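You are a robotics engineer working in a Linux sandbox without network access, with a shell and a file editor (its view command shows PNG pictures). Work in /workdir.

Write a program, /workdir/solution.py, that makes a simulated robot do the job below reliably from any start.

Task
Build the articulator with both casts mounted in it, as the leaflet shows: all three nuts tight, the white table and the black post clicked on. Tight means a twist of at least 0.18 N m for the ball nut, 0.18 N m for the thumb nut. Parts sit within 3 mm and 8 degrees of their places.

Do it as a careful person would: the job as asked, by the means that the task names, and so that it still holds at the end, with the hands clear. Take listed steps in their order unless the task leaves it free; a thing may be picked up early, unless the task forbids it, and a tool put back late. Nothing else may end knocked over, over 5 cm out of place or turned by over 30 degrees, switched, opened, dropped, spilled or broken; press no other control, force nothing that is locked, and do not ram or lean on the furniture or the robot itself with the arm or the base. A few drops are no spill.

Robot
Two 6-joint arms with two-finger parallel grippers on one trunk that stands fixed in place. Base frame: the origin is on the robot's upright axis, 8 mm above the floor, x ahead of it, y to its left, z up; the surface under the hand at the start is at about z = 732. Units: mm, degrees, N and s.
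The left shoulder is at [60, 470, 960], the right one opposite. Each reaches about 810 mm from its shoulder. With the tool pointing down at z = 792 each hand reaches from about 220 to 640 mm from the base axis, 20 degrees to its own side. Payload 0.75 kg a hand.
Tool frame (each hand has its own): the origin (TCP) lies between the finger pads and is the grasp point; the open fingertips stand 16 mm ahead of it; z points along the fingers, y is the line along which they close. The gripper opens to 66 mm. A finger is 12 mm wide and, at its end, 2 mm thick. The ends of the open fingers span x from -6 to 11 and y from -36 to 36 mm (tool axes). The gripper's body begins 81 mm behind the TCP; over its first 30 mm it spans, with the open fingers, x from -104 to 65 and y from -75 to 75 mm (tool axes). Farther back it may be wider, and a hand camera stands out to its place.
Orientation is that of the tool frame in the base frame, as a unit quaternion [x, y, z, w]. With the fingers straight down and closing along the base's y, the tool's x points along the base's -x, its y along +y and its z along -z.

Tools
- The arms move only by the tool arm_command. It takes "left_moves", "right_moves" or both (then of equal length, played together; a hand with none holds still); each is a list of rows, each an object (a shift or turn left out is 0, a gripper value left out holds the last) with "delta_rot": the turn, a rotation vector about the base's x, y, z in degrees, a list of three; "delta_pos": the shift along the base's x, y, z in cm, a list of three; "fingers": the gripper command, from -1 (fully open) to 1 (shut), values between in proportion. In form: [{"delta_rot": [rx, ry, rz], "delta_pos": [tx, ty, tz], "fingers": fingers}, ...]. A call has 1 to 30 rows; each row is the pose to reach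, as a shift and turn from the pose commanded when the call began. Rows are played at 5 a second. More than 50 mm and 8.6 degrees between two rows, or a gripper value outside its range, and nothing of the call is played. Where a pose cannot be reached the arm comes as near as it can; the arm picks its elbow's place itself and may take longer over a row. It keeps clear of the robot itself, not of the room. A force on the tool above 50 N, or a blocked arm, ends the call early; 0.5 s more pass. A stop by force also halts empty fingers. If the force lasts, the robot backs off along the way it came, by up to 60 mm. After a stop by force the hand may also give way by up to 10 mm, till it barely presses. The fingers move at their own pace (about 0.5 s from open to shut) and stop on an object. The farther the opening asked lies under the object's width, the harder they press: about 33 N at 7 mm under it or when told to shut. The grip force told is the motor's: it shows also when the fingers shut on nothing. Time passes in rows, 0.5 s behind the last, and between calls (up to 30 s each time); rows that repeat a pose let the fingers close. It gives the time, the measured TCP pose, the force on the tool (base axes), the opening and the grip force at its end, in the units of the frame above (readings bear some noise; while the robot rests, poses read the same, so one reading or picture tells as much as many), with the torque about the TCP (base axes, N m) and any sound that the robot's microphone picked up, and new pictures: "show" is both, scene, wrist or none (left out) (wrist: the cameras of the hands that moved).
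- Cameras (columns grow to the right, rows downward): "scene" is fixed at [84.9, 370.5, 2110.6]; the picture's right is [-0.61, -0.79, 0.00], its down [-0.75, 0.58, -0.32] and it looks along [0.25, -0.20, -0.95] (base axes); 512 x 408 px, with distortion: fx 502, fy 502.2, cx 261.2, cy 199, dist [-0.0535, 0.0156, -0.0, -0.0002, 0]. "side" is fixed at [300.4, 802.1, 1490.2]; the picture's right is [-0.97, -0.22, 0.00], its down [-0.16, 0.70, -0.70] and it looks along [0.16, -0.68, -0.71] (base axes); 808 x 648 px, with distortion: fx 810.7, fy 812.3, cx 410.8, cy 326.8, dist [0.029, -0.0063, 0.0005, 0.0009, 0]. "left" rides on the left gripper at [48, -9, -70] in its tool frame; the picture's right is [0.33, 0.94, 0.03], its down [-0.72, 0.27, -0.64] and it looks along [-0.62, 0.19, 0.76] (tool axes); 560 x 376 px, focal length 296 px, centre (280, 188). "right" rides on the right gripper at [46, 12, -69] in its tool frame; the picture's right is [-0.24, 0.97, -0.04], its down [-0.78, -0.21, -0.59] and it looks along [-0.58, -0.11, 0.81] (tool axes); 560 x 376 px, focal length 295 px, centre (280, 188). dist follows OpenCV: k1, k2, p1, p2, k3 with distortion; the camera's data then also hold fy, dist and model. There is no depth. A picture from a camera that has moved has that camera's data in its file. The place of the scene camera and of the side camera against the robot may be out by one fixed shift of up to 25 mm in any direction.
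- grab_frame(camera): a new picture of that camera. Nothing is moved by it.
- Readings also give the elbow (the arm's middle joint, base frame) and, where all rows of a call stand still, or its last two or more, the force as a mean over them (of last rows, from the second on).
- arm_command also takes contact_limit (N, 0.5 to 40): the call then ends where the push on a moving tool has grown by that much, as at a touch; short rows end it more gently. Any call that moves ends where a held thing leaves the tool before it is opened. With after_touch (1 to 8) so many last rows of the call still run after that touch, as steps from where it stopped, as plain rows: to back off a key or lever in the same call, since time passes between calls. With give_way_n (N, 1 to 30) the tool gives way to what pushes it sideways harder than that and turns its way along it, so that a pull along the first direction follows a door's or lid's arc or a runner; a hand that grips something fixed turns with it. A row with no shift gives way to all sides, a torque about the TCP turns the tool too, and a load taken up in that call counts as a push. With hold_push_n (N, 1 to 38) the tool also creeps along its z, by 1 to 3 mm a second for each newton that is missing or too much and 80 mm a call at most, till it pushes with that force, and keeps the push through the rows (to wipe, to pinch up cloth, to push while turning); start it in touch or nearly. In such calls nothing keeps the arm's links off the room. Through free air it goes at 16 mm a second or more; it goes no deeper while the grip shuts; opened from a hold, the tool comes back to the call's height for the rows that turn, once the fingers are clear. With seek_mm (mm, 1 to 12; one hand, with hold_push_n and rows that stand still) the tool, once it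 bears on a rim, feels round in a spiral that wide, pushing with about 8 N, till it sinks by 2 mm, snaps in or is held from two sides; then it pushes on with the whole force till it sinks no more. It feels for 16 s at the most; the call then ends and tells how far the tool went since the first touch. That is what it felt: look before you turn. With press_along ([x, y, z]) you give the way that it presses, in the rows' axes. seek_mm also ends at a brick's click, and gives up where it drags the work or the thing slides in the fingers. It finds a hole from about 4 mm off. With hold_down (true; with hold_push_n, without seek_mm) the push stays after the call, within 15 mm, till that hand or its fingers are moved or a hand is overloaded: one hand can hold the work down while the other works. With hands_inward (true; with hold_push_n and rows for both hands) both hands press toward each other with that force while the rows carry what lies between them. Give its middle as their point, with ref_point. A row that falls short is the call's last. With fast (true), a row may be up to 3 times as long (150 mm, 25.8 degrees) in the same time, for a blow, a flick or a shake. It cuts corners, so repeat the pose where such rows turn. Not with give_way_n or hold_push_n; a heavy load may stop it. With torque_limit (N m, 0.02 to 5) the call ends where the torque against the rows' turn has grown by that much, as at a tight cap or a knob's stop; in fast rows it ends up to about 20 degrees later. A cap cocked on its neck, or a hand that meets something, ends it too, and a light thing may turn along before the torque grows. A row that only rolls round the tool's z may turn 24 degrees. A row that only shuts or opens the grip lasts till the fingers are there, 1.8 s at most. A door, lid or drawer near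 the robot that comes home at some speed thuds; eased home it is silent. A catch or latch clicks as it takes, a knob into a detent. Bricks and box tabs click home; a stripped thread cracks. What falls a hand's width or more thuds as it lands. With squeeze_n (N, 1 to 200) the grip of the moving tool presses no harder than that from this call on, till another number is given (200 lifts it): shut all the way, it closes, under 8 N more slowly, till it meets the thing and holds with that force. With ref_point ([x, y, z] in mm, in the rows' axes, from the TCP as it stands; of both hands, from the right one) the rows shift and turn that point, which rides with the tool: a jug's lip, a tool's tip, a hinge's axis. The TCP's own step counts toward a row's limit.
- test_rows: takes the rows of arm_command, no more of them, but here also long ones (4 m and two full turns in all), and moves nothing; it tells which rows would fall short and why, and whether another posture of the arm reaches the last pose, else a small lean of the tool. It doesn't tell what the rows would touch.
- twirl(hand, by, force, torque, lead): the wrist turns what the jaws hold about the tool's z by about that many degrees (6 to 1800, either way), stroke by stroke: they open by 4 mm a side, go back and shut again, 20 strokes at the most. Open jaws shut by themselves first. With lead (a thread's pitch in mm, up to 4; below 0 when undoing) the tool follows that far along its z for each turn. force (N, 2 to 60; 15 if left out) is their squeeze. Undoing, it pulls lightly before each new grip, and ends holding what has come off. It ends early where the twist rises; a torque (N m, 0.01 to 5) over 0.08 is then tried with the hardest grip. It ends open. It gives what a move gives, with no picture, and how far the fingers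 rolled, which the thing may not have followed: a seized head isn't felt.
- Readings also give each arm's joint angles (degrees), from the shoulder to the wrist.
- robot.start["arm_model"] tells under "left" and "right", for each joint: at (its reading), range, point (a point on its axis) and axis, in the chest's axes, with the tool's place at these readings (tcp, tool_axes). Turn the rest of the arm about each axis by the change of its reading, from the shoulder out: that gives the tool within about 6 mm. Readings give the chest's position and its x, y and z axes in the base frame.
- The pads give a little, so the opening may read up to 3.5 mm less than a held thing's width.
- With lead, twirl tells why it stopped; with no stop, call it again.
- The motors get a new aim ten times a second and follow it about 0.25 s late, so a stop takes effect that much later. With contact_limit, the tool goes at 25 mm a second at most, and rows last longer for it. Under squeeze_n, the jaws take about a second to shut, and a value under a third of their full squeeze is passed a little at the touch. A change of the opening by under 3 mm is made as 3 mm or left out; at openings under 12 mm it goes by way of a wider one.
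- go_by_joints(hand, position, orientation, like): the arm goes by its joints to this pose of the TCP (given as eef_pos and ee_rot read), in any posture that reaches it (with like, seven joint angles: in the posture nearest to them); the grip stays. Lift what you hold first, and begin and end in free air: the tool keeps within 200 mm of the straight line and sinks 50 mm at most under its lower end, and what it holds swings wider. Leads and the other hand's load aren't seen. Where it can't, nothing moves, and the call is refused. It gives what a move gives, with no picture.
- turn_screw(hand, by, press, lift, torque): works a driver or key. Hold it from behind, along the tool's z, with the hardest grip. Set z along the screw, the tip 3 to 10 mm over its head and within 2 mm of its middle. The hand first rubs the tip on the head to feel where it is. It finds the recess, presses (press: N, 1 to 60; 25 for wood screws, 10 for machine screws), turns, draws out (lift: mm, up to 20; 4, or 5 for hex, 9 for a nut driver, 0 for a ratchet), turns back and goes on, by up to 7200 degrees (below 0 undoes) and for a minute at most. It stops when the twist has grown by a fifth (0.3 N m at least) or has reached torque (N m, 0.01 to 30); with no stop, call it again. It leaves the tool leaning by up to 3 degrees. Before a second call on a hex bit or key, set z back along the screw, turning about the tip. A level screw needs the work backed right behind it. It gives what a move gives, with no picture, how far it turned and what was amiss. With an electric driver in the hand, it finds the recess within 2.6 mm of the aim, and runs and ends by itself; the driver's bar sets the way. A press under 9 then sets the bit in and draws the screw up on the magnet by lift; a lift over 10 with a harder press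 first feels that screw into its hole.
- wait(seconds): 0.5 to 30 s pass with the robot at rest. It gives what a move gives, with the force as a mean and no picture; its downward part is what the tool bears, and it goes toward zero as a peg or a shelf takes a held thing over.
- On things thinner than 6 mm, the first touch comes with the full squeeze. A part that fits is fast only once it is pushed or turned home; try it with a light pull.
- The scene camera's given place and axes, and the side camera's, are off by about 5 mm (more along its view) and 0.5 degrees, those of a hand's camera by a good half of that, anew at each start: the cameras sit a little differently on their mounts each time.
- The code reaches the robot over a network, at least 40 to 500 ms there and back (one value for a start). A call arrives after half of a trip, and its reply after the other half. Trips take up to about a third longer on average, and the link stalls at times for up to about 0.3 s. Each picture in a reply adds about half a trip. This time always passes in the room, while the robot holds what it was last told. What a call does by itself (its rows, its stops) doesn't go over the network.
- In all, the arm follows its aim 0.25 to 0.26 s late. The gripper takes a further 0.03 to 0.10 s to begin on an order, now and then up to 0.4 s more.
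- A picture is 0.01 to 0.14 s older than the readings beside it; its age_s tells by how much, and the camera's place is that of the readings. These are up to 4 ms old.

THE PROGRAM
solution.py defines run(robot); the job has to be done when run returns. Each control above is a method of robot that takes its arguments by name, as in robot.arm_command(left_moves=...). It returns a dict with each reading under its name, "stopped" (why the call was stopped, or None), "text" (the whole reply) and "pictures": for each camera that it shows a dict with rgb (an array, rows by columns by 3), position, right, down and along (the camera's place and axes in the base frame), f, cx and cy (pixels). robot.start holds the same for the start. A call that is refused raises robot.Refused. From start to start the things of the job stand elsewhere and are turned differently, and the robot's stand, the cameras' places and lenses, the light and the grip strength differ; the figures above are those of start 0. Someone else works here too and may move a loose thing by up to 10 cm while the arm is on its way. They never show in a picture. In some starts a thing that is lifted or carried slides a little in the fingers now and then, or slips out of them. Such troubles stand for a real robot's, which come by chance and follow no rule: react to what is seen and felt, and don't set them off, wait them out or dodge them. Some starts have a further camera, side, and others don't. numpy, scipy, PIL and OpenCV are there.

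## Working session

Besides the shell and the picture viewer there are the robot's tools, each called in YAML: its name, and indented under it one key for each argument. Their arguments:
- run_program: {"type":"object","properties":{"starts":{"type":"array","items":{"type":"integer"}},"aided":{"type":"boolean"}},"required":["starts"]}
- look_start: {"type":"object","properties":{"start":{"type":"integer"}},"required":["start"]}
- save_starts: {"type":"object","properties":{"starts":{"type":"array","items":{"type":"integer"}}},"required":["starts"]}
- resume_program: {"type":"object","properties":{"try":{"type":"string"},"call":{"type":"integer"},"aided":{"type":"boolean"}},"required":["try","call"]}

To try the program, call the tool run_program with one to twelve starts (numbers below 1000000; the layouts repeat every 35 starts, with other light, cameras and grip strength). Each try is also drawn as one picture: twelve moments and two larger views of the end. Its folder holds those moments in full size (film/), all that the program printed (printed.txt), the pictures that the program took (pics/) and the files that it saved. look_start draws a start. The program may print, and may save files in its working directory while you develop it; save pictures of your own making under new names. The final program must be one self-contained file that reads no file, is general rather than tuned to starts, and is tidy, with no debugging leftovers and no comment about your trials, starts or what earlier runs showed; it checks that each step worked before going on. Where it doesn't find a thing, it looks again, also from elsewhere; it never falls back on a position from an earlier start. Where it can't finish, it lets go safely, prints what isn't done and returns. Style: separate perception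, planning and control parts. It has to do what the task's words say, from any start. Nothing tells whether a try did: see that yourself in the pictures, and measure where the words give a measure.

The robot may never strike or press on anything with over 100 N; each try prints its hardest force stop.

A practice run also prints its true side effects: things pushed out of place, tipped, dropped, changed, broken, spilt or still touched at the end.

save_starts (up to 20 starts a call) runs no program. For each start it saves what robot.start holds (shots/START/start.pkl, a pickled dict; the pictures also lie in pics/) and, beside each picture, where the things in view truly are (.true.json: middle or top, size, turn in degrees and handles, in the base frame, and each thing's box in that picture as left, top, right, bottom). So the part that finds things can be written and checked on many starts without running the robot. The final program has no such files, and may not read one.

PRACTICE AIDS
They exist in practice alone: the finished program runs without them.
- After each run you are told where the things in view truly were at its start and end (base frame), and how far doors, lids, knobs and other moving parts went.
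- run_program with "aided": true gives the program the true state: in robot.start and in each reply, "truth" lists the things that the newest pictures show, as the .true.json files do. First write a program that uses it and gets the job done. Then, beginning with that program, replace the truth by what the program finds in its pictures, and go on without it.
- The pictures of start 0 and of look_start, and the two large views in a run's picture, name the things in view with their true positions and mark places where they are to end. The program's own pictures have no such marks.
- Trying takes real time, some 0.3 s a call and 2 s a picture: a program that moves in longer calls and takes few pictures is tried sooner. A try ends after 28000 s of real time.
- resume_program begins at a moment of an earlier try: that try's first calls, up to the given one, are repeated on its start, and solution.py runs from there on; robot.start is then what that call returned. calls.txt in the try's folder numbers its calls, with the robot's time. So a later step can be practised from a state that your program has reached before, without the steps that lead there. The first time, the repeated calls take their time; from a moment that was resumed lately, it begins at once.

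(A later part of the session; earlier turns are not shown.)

```bash
cd /workdir && ls runs | tail -12 && ls runs/063_start207 runs/063_start231 && cat runs/063_start207/printed.txt | tail -30 && cat runs/063_start231/printed.txt | tail -30
```

```text
062_start199
062_start200
062_start201
062_start202
062_start203
062_start204
063_start205
063_start206
063_start207
063_start208
063_start231
063_start232
runs/063_start207:
calls.txt
film
film.png
pics
printed.txt
solution.py

runs/063_start231:
calls.txt
film
film.png
pics
printed.txt
solution.py
Setback: the blue cast clings to a finger.
Setback: the fingers did not close on the thumb nut.
Setback: the fingers did not close on the thumb nut.
Setback: no hand can bring the thumb nut to its place.
Setback: no hand can bring the thumb nut to its place.
Setback: no hand can bring the thumb nut to its place.
Setback: no hand can bring the thumb nut to its place.
Setback: no hand can bring the thumb nut to its place.
Giving up: too many setbacks in one step. Not done: thumb nut, black post, incisal pin.
Setback: the frame is nowhere to be seen.
Setback: the frame is nowhere to be seen.
Setback: the frame is nowhere to be seen.
Setback: the frame is nowhere to be seen.
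Setback: the frame is nowhere to be seen.
Setback: the frame is nowhere to be seen.
Setback: the frame is nowhere to be seen.
Giving up: too many setbacks in one step. Not done: ball nut, ball nut, black plate, white table, yellow cast, wax bite, blue cast, red plate, upper arm, thumb nut, black post, incisal pin.
```

```bash
cd /workdir && cat src/9_skills.py
```

```text
class Worker:
    """Looks, grips, sets down, presses and screws with the two arms."""

    # x, y, z, yaw and lean of the left tool for a look over its half of the bench
    SURVEY = ((240, 40, 1010, -30, -15), (360, 160, 1060, 90, -30), (440, 120, 1060, 60, -30),
              (480, 280, 1060, 90, -30), (480, 320, 1010, 30, -30), (520, 280, 1010, -90, -15),
              (520, 320, 1010, -60, -15), (520, 360, 1060, -90, -30), (240, 400, 1010, -90, -30),
              (320, 400, 1060, 0, -30))
    PARKING = (300, 480, 1010, 0, 0)
    NEAR, FAR = (190, 230, 280, 340, 410), (290, 350, 420)  # distances to look from
    CLICK_FORCES = (12, 22, 30, 36)
    PECKS = ((0, 0), (0, 0), (2, 0), (-2, 0), (0, 1.5), (0, -1.5))  # where a part is tried, along the tool's x and y
    BRACE_FORCE = 20
    TIGHT = 0.31  # N m as the wrist reads it, with its friction of up to 0.07

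    def __init__(self, robot):
        self.world = World(robot.start)
        self.belief, self.frame = self.world.belief, self.world.part(FRAME)
        self.finder, self.planner, self.snagged = Finder(self.world), None, None
        self.arms = {side: Arm(robot, hand) for side, hand in self.world.hands.items()}
        for side, arm in self.arms.items():
            arm.partner = self.arms[OTHER[side]]

    # ---- Moving about ----

    @staticmethod
    def posture(arm, x, y, z, yaw, lean):
        mirror = np.sign(SHOULDER[arm.side][1])
        return pose(pointing_down(mirror * yaw, lean), (x, mirror * y, z))

    def park(self, arm, solids=()):
        goal = self.posture(arm, *self.PARKING)
        if np.linalg.norm(arm.miss(goal, FINGERTIP)) > 50:
            path = self.planner.flight(arm.side, arm.tool, goal, solids) if self.planner else [arm.joints_for(goal)]
            arm.follow(path)

    def fly(self, arm, goal, opening=None, solids=()):
        """Takes a hand through the air. The other one makes room, unless it is among the solids to avoid."""
        if not solids:
            self.park(arm.partner)
        arm.follow(self.planner.flight(arm.side, arm.tool, goal, solids), rest=3, opening=opening, show="wrist")

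    # ---- Looking ----

    def tour(self, aside=0):
        """Shots of the whole bench."""
        shots = []
        for side, order in (("left", 1), ("right", -1)):
            arm = self.arms[side]
            if self.world.load(side):
                continue
            self.park(arm.partner)
            if self.planner:
                self.park(arm)
            for x, y, z, yaw, lean in self.SURVEY[::order]:
                goal = self.posture(arm, x - abs(aside), y, z, yaw + aside, lean)
                arm.follow([arm.joints_for(goal)], rest=3, show="wrist")
                shots.append(arm.shot())
        return shots

    def survey(self):
        """Calibrates the hands, finds the parts and maps the bench. A part or two may be left for a closer search."""
        shots = [arm.shot() for arm in self.arms.values()]
        for aside in (0, 20, -20):
            shots += self.tour(aside)
            if not aside:
                for shot in shots:
                    self.world.see_fingers(shot)
                self.finder.learn_bench_colour(shots)
            self.finder.find_kit(shots)
            missing = [part.kind for part in self.world.kit if not part.known]
            if len(missing) < 3 and not {FRAME, STAND} & set(missing):
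                self.finder.bench = BenchMap(self.finder, shots)
                self.planner = Planner(self.world, self.finder.bench)
                return
        raise Trouble("not found: " + ", ".join(kind.name for kind in missing))

    def glances(self, spot, distances):
        """Shots of a spot (bench axes) from three sides."""
        shots = []
        for side, tool in self.planner.viewpoints(spot + self.world.bench_height * UP, distances):
            self.fly(self.arms[side], tool, FULL_OPENING)
            shots.append(self.arms[side].shot())
        return shots

    def inspect(self, part, spot):
        """Looks closely for a part at a spot. Returns the evidence that it is there."""
        part.lose()
        shots = self.glances(spot, self.NEAR)
        return self.finder.find_tumbled(part, shots, spot) if shots else 0.0

    def hunt(self, part, shots, area):
        """Follows up what the shots show of a lost part in an area. Tells whether it is found."""
        if part is self.frame:
            return self.finder.find_frame(shots, area) > 0
        best = 0.0, None
        for spot in self.finder.suspects(part.kind, shots, area):
            best = max(best, (self.inspect(part, spot), part.local), key=lambda find: find[0])
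            if best[0] > 0.45:
                return True
        if best[0]:
            self.belief.restart(part, self.world.bench, best[1], spread(1.0, 1.5))
        return best[0] > 0

    def search(self, part):
        """Finds a part anew: first around where it was last, then all over the bench."""
        part.lose()
        spot = part.place()[:3, 3] * (1, 1, 0)
        shots = self.glances(spot, self.FAR) if spot[0] > WORK_AREA[0, 0] else []
        if shots and self.hunt(part, shots, np.clip(spot[:2] + [[-170], [170]], *WORK_AREA)):
            return
        if not self.hunt(part, shots + self.tour(self.world.random.uniform(-15, 15)), WORK_AREA):
            raise Trouble(f"the {part.kind.name} is nowhere to be seen")

    def take_stock(self):
        """Looks closely at which way round the post lies."""
        post = self.world.part(POST)
        if post.known:
            self.inspect(post, carry(post.local, post.shape.centre))

    def find_lost_parts(self):
        for part in self.world.kit:
            if not part.known:
                self.search(part)

    def look(self, arm, part):
        if part is self.world.load(arm.side):
            deviations, about = self.world.leeway(part)
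            self.belief.loosen(part, 0.08 * deviations, about)
        return self.world.watch(arm.shot(), part)

    def look_at_work(self, arm):
        """Follows the frame, the parts on it and the part in the hand. Tells whether the work is still there."""
        if self.world.load(arm.side):
            self.look(arm, self.world.load(arm.side))
        return self.look(arm, self.frame) >= 0

    def follow_work(self, arm):
        if not self.look_at_work(arm):
            raise Trouble("the frame is out of sight")

    # ---- Taking and putting ----

    def pick(self, arm, part, grasp):
        """Takes a part and lifts it clear."""
        def goal(back=0.0):
            return part.place() @ grasp.tool @ shift(z=-back)

        def approach():
            self.fly(arm, goal(55), grasp.opening)
            if self.look(arm, part) < 0 and not found_anew:
                return False
            if self.world.correct_turn([arm.shot()], part):
                raise Trouble(f"the {part.kind.name} is turned otherwise than it seemed")
            arm.move(goal(18), 12, show="wrist")
            return self.look(arm, part) >= 0 or found_anew

        planned, found_anew = goal(), False
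        while not approach():
            self.search(part)
            if not close(planned, goal(), 8, 12):
                raise Trouble(f"the {part.kind.name} has been moved")
            found_anew = True
        arm.settle(goal(18), FINGERTIP, (grasp.opening - grasp.width) / 6, 3)
        arm.move(goal(), 5)
        for tolerance in (0.8, 1.6):
            arm.settle(goal(), FINGERTIP, tolerance, 3)
        self.close_on(arm, part, grasp)
        if part is self.frame:
            self.heave(arm, grasp)
        else:
            arm.lift(max(HOLDS[part.kind].lift, self.planner.way_out(part) + 8), HOLDS[part.kind].pace)
            self.look(arm, part)

    def heave(self, arm, grasp):
        """Slides the frame to where the hand can lift it, takes it anew if it creeps in the fingers, and lifts it."""
        def make_sure():
            self.look(arm, frame)
            if arm.opening < grasp.width - 6 or angle_between(frame.place()[:3, 2], UP) > 8:
                self.snagged = frame
                raise Trouble("the frame has slipped in the fingers")

        frame, start = self.frame, shift(z=3) @ arm.tool
        slide, held = self.planner.drag(arm.side, frame.place(), arm.tool)[:3, 3], frame.local
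        for stage in np.linspace(0, slide, int(np.linalg.norm(slide) / 30 + 1.9))[1:]:
            arm.move(shift(*stage) @ start, 5, free=False, show="wrist")
            make_sure()
            if not close(held, frame.local, 2.5, 5):
                self.belief.hand_over(frame, self.world.bench)
                arm.grip(grasp.opening)
                arm.settle(frame.place() @ grasp.tool, FINGERTIP, 0.8, 4)
                self.close_on(arm, frame, grasp)
                held = frame.local
        arm.lift(HOLDS[FRAME].lift, HOLDS[FRAME].pace)
        make_sure()

    def close_on(self, arm, part, grasp):
        if not arm.grip(0, squeeze_n=HOLDS[part.kind].squeeze) or not -6 < arm.opening - grasp.width < 5:
            raise Trouble(f"the fingers did not close on the {part.kind.name}")
        self.belief.hand_over(part, arm.hand.tool)
        pads = grasp.tool @ pose(None, FINGERTIP)
        self.belief.loosen(part, spread((0.6, 1.5, 0.3), (0.7, 0.7, 2.0)), pads)
        self.belief.assume(arm.hand.tool, part, invert(grasp.tool), spread((9, 0.4, 9), 30), pads)

    def lower(self, arm, place, entry, look, allowance=np.inf):
        """Lowers the part in a hand to a place, which is asked for anew after each look. Tells if it got down."""
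        part = self.world.load(arm.side)

        def goal(height):
            return shift(z=height) @ place() @ invert(part.local)

        def sink(height):
            arm.move(goal(height - 2.5), 3 if height > entry - 25 else 7, free=False)
            if height:
                self.look(arm, part)
            miss = arm.miss(goal(height), part.local[:3, 3])
            return arm.clicked or miss[2] < allowance and np.linalg.norm(miss[:2]) < allowance + 3

        arm.move(goal(entry + 7), 10, show="wrist")
        look(arm)
        arm.settle(goal(entry + 3), part.local[:3, 3], 0.5)
        for height in sorted({max(entry - 9, 0), 0}, reverse=True):
            down = sink(height)
            if not down and part.kind is not PIN:
                arm.wiggle(goal(height), part.local[:3, 3])
                down = sink(height)
            if not down:
                arm.move(shift(z=goal(entry + 4)[2, 3] - arm.tool[2, 3]) @ arm.tool, 6, free=False)
                return False
        return True

    def let_go(self, arm, parent):
        """Opens the hand and draws it back. If the part has clung to a finger before, that is first stripped off it."""
        part, width = self.world.load(arm.side), arm.opening
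        held, opening = part.local, min(width + 12, FULL_OPENING)
        arm.relax()
        self.belief.hand_over(part, parent)
        if part.clingy:
            arm.grip(width + 4)
            arm.move(shift(z=-4) @ arm.tool, 2, free=False)
        arm.grip(opening, squeeze_n=200)
        slowly = arm.line(arm.tool @ shift(z=-24), 6)
        arm.follow(slowly + [arm.joints_for(arm.tool @ shift(z=-back)) for back in (38, 55)], show="wrist")
        fit = self.world.match(arm.shot(), part, spread(1.0, 1.5))
        if fit and fit.quality > 0.45:
            return
        arm.grip(0, squeeze_n=HOLDS[part.kind].squeeze)
        if abs(arm.opening - width) < 3:
            part.clingy = True
            self.belief.restart(part, arm.hand.tool, held, spread(1.0, 2.0))
            raise Trouble(f"the {part.kind.name} clings to a finger")
        arm.grip(opening, squeeze_n=200)

    def put_down(self, arm, place=None):
        """Stands or lays the part in a hand on the bench, at the given place if it can go there as it is held."""
        part = self.world.load(arm.side)
        for _ in range(3):
            if place is None or not self.planner.fits(arm.side, place):
                place = self.planner.put_away(arm.side)
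            if place is None:
                raise Trouble(f"there is no room to put the {part.kind.name} down")
            self.fly(arm, shift(z=35) @ place @ invert(part.local))
            self.look(arm, part)
            if self.planner.fits(arm.side, place):
                break
        self.lower(arm, lambda: place, 3, lambda _: self.look(arm, part))
        self.let_go(arm, self.world.bench)
        deviations, about = self.world.leeway(part)
        self.belief.restart(part, self.world.bench, invert(self.world.bench.place()) @ place, 0.3 * deviations, about)
        if self.look(arm, part) <= 0 or not upright(place):
            self.search(part)

    def hover(self, arm, goal):
        """Takes a hand to a pose high over the work, and makes sure that the work is still below."""
        for _ in range(3):
            self.fly(arm, goal())
            if self.look_at_work(arm):
                return
            before = self.frame.place()
            self.search(self.frame)
            if not close(before, self.frame.place(), 15, 10):
                raise Trouble("the frame has been moved")
        raise Trouble("the frame does not show clearly")

    def insert(self, arm, seat, step):
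        """Puts the part in a hand on its seat, and pushes it home if it has to click."""
        part = self.world.load(arm.side)
        self.hover(arm, lambda: shift(z=step.entry + 35) @ seat() @ invert(part.local))
        if not self.planner.fits(arm.side, seat()):
            raise Trouble(f"the {part.kind.name} cannot be put in as it is held")
        try:
            self.peck(arm, seat, step)
            if step.fastening:
                arm.push_home(part.local[:3, 3], self.CLICK_FORCES[:-1])
        except Trouble:
            if not arm.clicked:
                raise
        part.clicked_on = arm.clicked and step.fastening == "click"
        self.leave_on(arm, seat())

    def peck(self, arm, seat, step):
        """Lowers the part in a hand till it goes in, a little aside each further time."""
        part = self.world.load(arm.side)
        held = part.local

        def make_sure(_):
            self.follow_work(arm)
            swivel = angle_between(part.local[:3, 2], held[:3, 2])
            if swivel > 22 or swivel > 5 and not self.planner.fits(arm.side, seat()):
                raise Trouble(f"the {part.kind.name} has swivelled in the fingers")

        for attempt, aside in enumerate(self.PECKS):
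            aside = shift(*arm.tool[:2, :2] @ aside)
            allowance = min(2.2 + 0.5 * attempt, 3.7) + 2 * bool(step.fastening)
            if self.lower(arm, lambda: aside @ seat(), step.entry, make_sure, allowance):
                return
        raise Trouble(f"the {step.kind.name} does not go in")

    def leave_on(self, arm, seat):
        part = self.world.load(arm.side)
        self.let_go(arm, self.frame)
        self.belief.restart(part, self.frame, invert(self.frame.place()) @ seat, spread(0.5, (0.5, 0.5, 1.2)))
< truncated lines 325-347 >
...ist")
        self.look_at_work(arm)
        arm.settle(shift(z=4) @ self.frame.place() @ tool, FINGERTIP, 0.8, 3)
        arm.move(shift(z=-3) @ self.frame.place() @ tool, 3, free=False)

    def screw(self, arm, nut, seat, step):
        """Runs a nut down its thread and tightens it. For a ball nut the other hand holds the frame down."""
        helper = arm.partner if step.kind is BALL_NUT else None
        self.hover(arm, lambda: arm.upright_at(seat()[:3, 3] + (step.entry + 32) * UP, -STROKE))
        sweep = self.planner.sweep(arm.side, seat())
        try:
            if helper:
                tool = self.planner.brace(arm.side, self.frame.place(), seat(), self.planner.layout(nut))[2]
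                if tool is None:
                    raise Trouble("no hand can hold the frame")
                self.touch(helper, invert(self.frame.place()) @ tool, sweep)
                helper.press(self.BRACE_FORCE)
            if self.world.load(arm.side):
                self.start_nut(arm, helper, nut, lambda: shift(z=step.entry - 1) @ seat())
            self.run_down(arm, helper, nut, seat, step)
        finally:
            if helper:
                helper.withdraw()
                self.park(helper, sweep)

    def start_nut(self, arm, helper, nut, landing):
        """Sets the nut in a hand on its thread and gives it a turn. If it has not caught, it is turned back first."""
        def make_sure(_):
            self.follow_work(arm)
            if angle_between(nut.local[:3, 2], -UP) > 4:
                raise Trouble(f"the {nut.kind.name} sits askew in the fingers")

        make_sure(arm)
        turn = pose(rot_z(heading((invert(landing()) @ nut.place())[:3, 0])))
        for attempt, aside in enumerate(self.PECKS):
            aside = shift(*0.6 * arm.tool[:2, :2] @ aside)
            if self.lower(arm, lambda: aside @ landing() @ turn, 1, make_sure, 1.3 + 0.5 * attempt):
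                arm.spin(arm.joints, np.arange(8, STROKE - arm.joints[5], 8), 4, nut.local[:3, 3], torque_limit=0.15)
                height = nut.place()[2, 3] - landing()[2, 3]
                if height < 0 or (arm.tug() if helper else height < 1):
                    return
                arm.spin(arm.joints, -np.arange(8, STROKE + 7 + arm.joints[5], 8), -2, nut.local[:3, 3])
                arm.move(shift(z=6) @ arm.tool, 3, free=False)
        raise Trouble(f"the {nut.kind.name} does not catch its thread")

    def run_down(self, arm, helper, nut, seat, step):
        """Turns a nut that is on its thread stroke by stroke till it is tight, and lets go of it."""
        height, twists = nut.place()[2, 3] - seat()[2, 3], []
        try:
            for _ in range(int(step.entry) + 7):
                height = self.regrip(arm, nut, seat, height)
                roll, push = arm.joints[5], 0 if helper else 4 if height > 2 else 8
                free = arm.spin(arm.joints, np.arange(8, STROKE - roll, 8), push, NUT_PAD, torque_limit=0.05)
                if not free or arm.twist > 0.18:
                    twists.append(self.tighten(arm, helper))
                height = max(0.0, height - THREAD_PITCH * (arm.joints[5] - roll) / 360)
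                if twists and twists[-1] > self.TIGHT or sum(twist > self.TIGHT - 0.09 for twist in twists) > 2:
                    return
            raise Trouble(f"the {nut.kind.name} does not get tight")
        finally:
            if self.world.load(arm.side):
                self.leave_on(arm, shift(z=height) @ seat())

    def regrip(self, arm, nut, seat, height):
        """Lets go of a nut, rolls back and takes it again. Returns its height over its seat."""
        hold = HOLDS[nut.kind]
        width = self.world.scale * hold.lines[0][0]
        local = invert(self.frame.place()) @ shift(z=height) @ seat()
        self.belief.restart(nut, self.frame, local, spread((0.5, 0.5, 0.6), 0.3))
        arm.relax()
        arm.grip(width + 11)
        arm.move(shift(z=8) @ arm.tool, 4, rest=0)
        arm.follow([arm.joints_for(arm.upright_at(nut.place()[:3, 3] + (hold.tips + 10) * UP, -STROKE))],
                   rest=3, fast=True, show="wrist")
        self.look_at_work(arm)
        if self.look(arm, nut) < -0.02:
            nut.lose()
            raise Trouble(f"the {nut.kind.name} has come off")
        goal = arm.upright_at(nut.place()[:3, 3] + max(hold.tips, 3.0 - height) * UP, -STROKE)
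        arm.move(goal, 4)
        arm.settle(goal, NUT_PAD, 0.6, 4)
        self.close_on(arm, nut, Grasp(invert(nut.place()) @ goal, width, 0))
        return nut.place()[2, 3] - seat()[2, 3]

    def tighten(self, arm, helper):
        """Turns on in small steps till the twist is high enough or the fingers slip. Returns the highest twist."""
        if helper:
            helper.press(self.BRACE_FORCE)
        start, opening, twist = arm.joints, arm.opening, 0.0
        for angle in np.arange(5, min(50, JOINT_STOPS[1, 5] - start[5]), 4):
            if twist > self.TIGHT or arm.opening < max(opening - 3, 15):
                break
            arm.spin(start, [angle] * 2, 0 if helper else 15, NUT_PAD)
            twist = max(twist, arm.twist)
        return twist

    # ---- After trouble ----

    def recover(self):
        """Frees the hands and raises them. What one holds is put away, or failing that, let down where it is."""
        for arm in self.arms.values():
            part = self.world.load(arm.side)
            if part and arm.opening > 4 and part is not self.snagged:
                self.snagged = part
                arm.move(shift(z=self.planner.way_out(part)) @ arm.tool, 6, free=False)
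                self.put_down(arm)
                continue
            if part:
                part.lose()
                if arm.opening > 4:
                    arm.descend(self.altitude(arm) + 8)
            if self.altitude(arm) < 160:
                arm.relax()
                arm.grip(min(arm.opening + 12, FULL_OPENING))
                arm.withdraw()
        self.snagged = None

    def altitude(self, arm):
        return carry(arm.tool, FINGERTIP)[2] - self.world.bench_height

    def clear_hands(self):
        self.recover()
        for arm in self.arms.values():
            self.park(arm)


# ======================================================================================
# The job
# ======================================================================================

class Job:
    ATTEMPTS, PATIENCE = 7, 30  # the most setbacks in one step and in all

    def __init__(self, robot):
        self.worker = Worker(robot)
        self.world, self.frame = self.worker.world, self.worker.frame
        self.mounted, self.site, self.attempt, self.setbacks = [], np.eye(4), 0, 0

    @property
    def steps_left(self):
        return STEPS[len(self.mounted):]

    def seat(self, step):
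        """Where a step's part has to go, lined up with the part that takes it."""
        seat = self.worker.planner.seat(step, self.frame.place())
        if step.guide is not FRAME:
            own = next(other for other in STEPS if other.kind is step.guide)
            guide = self.world.sized(self.world.part(step.guide).place())
            seat[:2, 3] = carry(guide, np.subtract(step.seat, own.seat))[:2]
        return seat

    def fetch(self, part, place, sides=SHOULDER, step=None):
        """Takes a part so that it can be put at a place, by way of the bench if need be. Returns that last leg."""
        worker = self.worker
        for _ in range(4):
            leg = worker.planner.next_leg(part, place, sides, step)[0]
            if not leg.side:
                break
            worker.pick(worker.arms[leg.side], part, leg.grasp)
            if leg.place is place:
                return leg
            worker.put_down(worker.arms[leg.side], leg.place @ leg.twin)
        raise Trouble(f"no hand can bring the {part.kind.name} to its place")

    def place_frame(self):
        """Moves the frame, unless the hands can build on it where it stands."""
        for _ in range(3):
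            if close(self.site, self.frame.place(), 12, 8):
                return
            site = self.worker.planner.site()
            self.site = self.frame.place() if site is None else site
            if site is not None:
                self.worker.put_down(self.worker.arms[self.fetch(self.frame, site).side], site)

    def prepare(self):
        """Brings the frame to where the hands can build on it, and clears away the parts that it would hem in."""
        self.worker.find_lost_parts()
        self.place_frame()
        for part, leg in self.worker.planner.clearings():
            self.worker.pick(self.worker.arms[leg.side], part, leg.grasp)
            self.worker.put_down(self.worker.arms[leg.side], leg.place @ leg.twin)

    def started(self, part, step):
        """Whether a part is on its seat already, or on the thread or the stud that leads there."""
        if not step.fastening:
            return self.in_place(part, step)
        x, y, z, _, tilt = self.misfit(part, step)
        return np.hypot(x, y) < 3 and abs(z) < step.entry + 2 and tilt < 20

    def mount(self, part, step):
        """Does one step of the leaflet, or what is left of it after a setback."""
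        worker, planner = self.worker, self.worker.planner
        started = self.started(part, step)
        if step.fastening == "screw":
            sides = planner.screwing_sides(step, self.frame.place(), planner.layout(part))
            if not sides:
                raise Trouble(f"no hand can turn the {part.kind.name} where the frame stands")
            side = min(sides, key=sides.get) if started else self.fetch(part, self.seat(step), sides, step).side
            arm = worker.arms[side]
            worker.screw(arm, part, lambda: self.seat(step), step)
            self.check(arm, part, step)
        elif not started:
            leg = self.fetch(part, self.seat(step), step=step)
            worker.insert(worker.arms[leg.side], lambda: self.seat(step) @ leg.twin, step)
            self.check(worker.arms[leg.side], part, step)
        elif not step.fastening and self.sits_right(part, step) is False:
            raise Trouble(f"the {part.kind.name} does not sit right")
        if step.fastening == "click" and not part.clicked_on:
            self.check(worker.poke(part), part, step)
            if not part.clicked_on:
                raise Trouble(f"the {part.kind.name} has not clicked")

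    def misfit(self, part, step):
        """How far a part's middle is from its place along the frame's axes, and by how much it is turned and tilted."""
        miss = invert(self.worker.planner.seat(step, self.frame.place())) @ part.place()
        centre, yaw = self.world.scale * part.shape.centre, heading(miss[:3, 0])
        return (*(carry(miss, centre) - rot_z(yaw * (part.kind.period < 360)) @ centre),
                wrap(yaw, part.kind.period) if part.kind.period else 0.0, angle_between(miss[:3, 2], UP))

    def in_place(self, part, step):
        x, y, z, yaw, tilt = self.misfit(part, step)
        return np.linalg.norm((x, y, 0 if step.fastening == "click" else z)) < 2.8 and np.hypot(yaw, tilt) < 6.5

    def sits_right(self, part, step, arm=None):
        """Whether a part is seen on its seat, from where an arm is or else from elsewhere. None if it does not show."""
        worker, before, evidence = self.worker, self.world.belief.snapshot(), 0.0
        views = worker.planner.viewpoints(part.place()[:3, 3], worker.NEAR)[:2]
        for side, tool in [(arm.side, None), *views] if arm else views:
            self.world.belief.restore(before)
            if tool is not None:
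                worker.fly(worker.arms[side], tool, FULL_OPENING)
            if not worker.look_at_work(worker.arms[side]):
                worker.search(self.frame)
                before = self.world.belief.snapshot()
            evidence = worker.look(worker.arms[side], part)
            if part.clicked_on or evidence > 0 and self.in_place(part, step):
                return True
        if evidence < -0.02:
            part.lose()
        return None if -0.02 <= evidence <= 0 else False

    def check(self, arm, part, step):
        if not self.sits_right(part, step, arm):
            raise Trouble(f"the {part.kind.name} does not sit right")

    def last_step_undone(self):
        last = STEPS[len(self.mounted) - 1]
        loose = bool(self.mounted) and not last.fastening and last.entry < 25
        return loose and self.sits_right(self.mounted[-1], last) is False

    def advance(self):
        """Does the next step of the leaflet. After a setback, it first makes sure of where things are."""
        if not self.frame.known:
            self.worker.search(self.frame)
        if self.attempt and not self.mounted:
            self.prepare()
        step = self.steps_left[0]
        loose = [part for part in self.world.kit if part.kind is step.kind and part not in self.mounted]
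        part = nearest(loose, self.seat(step))
        if not part.known or self.attempt in (2, 4) and part.parent is not self.frame:
            self.worker.search(part)
            if self.started(part, step):
                self.world.belief.hand_over(part, self.frame)
        if self.attempt and part.parent is not self.frame and self.last_step_undone():
            self.mounted.pop()
        else:
            self.mount(part, step)
            self.mounted.append(part)

    def persist(self, action):
        """Tries an action till it comes off, and brings the hands to order after each failure."""
        failures = []
        for attempt in range(self.ATTEMPTS):
            self.attempt = attempt
            try:
                if self.worker.planner:
                    self.worker.planner.setbacks = failures
                if attempt:
                    self.worker.recover()
                return action()
            except (Trouble, ValueError, cv2.error) as trouble:  # the last two come of a picture that cannot be fitted
                print(f"Setback: {trouble}.")
                failures += [arm.tool for arm in self.worker.arms.values()]
                self.setbacks += 1
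        raise Trouble("too many setbacks in one step")

    def build(self):
        if not self.worker.planner:
            self.persist(self.worker.survey)
            self.persist(self.worker.take_stock)
            self.persist(self.prepare)
        while self.steps_left:
            if self.setbacks > self.PATIENCE:
                raise Trouble("too many setbacks")
            self.persist(self.advance)


def run(robot):
    job = Job(robot)
    try:
        job.build()
        print("The articulator is built.")
    except Trouble as trouble:
        print(f"Giving up: {trouble}. Not done: {', '.join(step.kind.name for step in job.steps_left)}.")
    try:
        job.persist(job.worker.clear_hands)
    except Trouble:
        print("Not done: the hands are not clear.")
```

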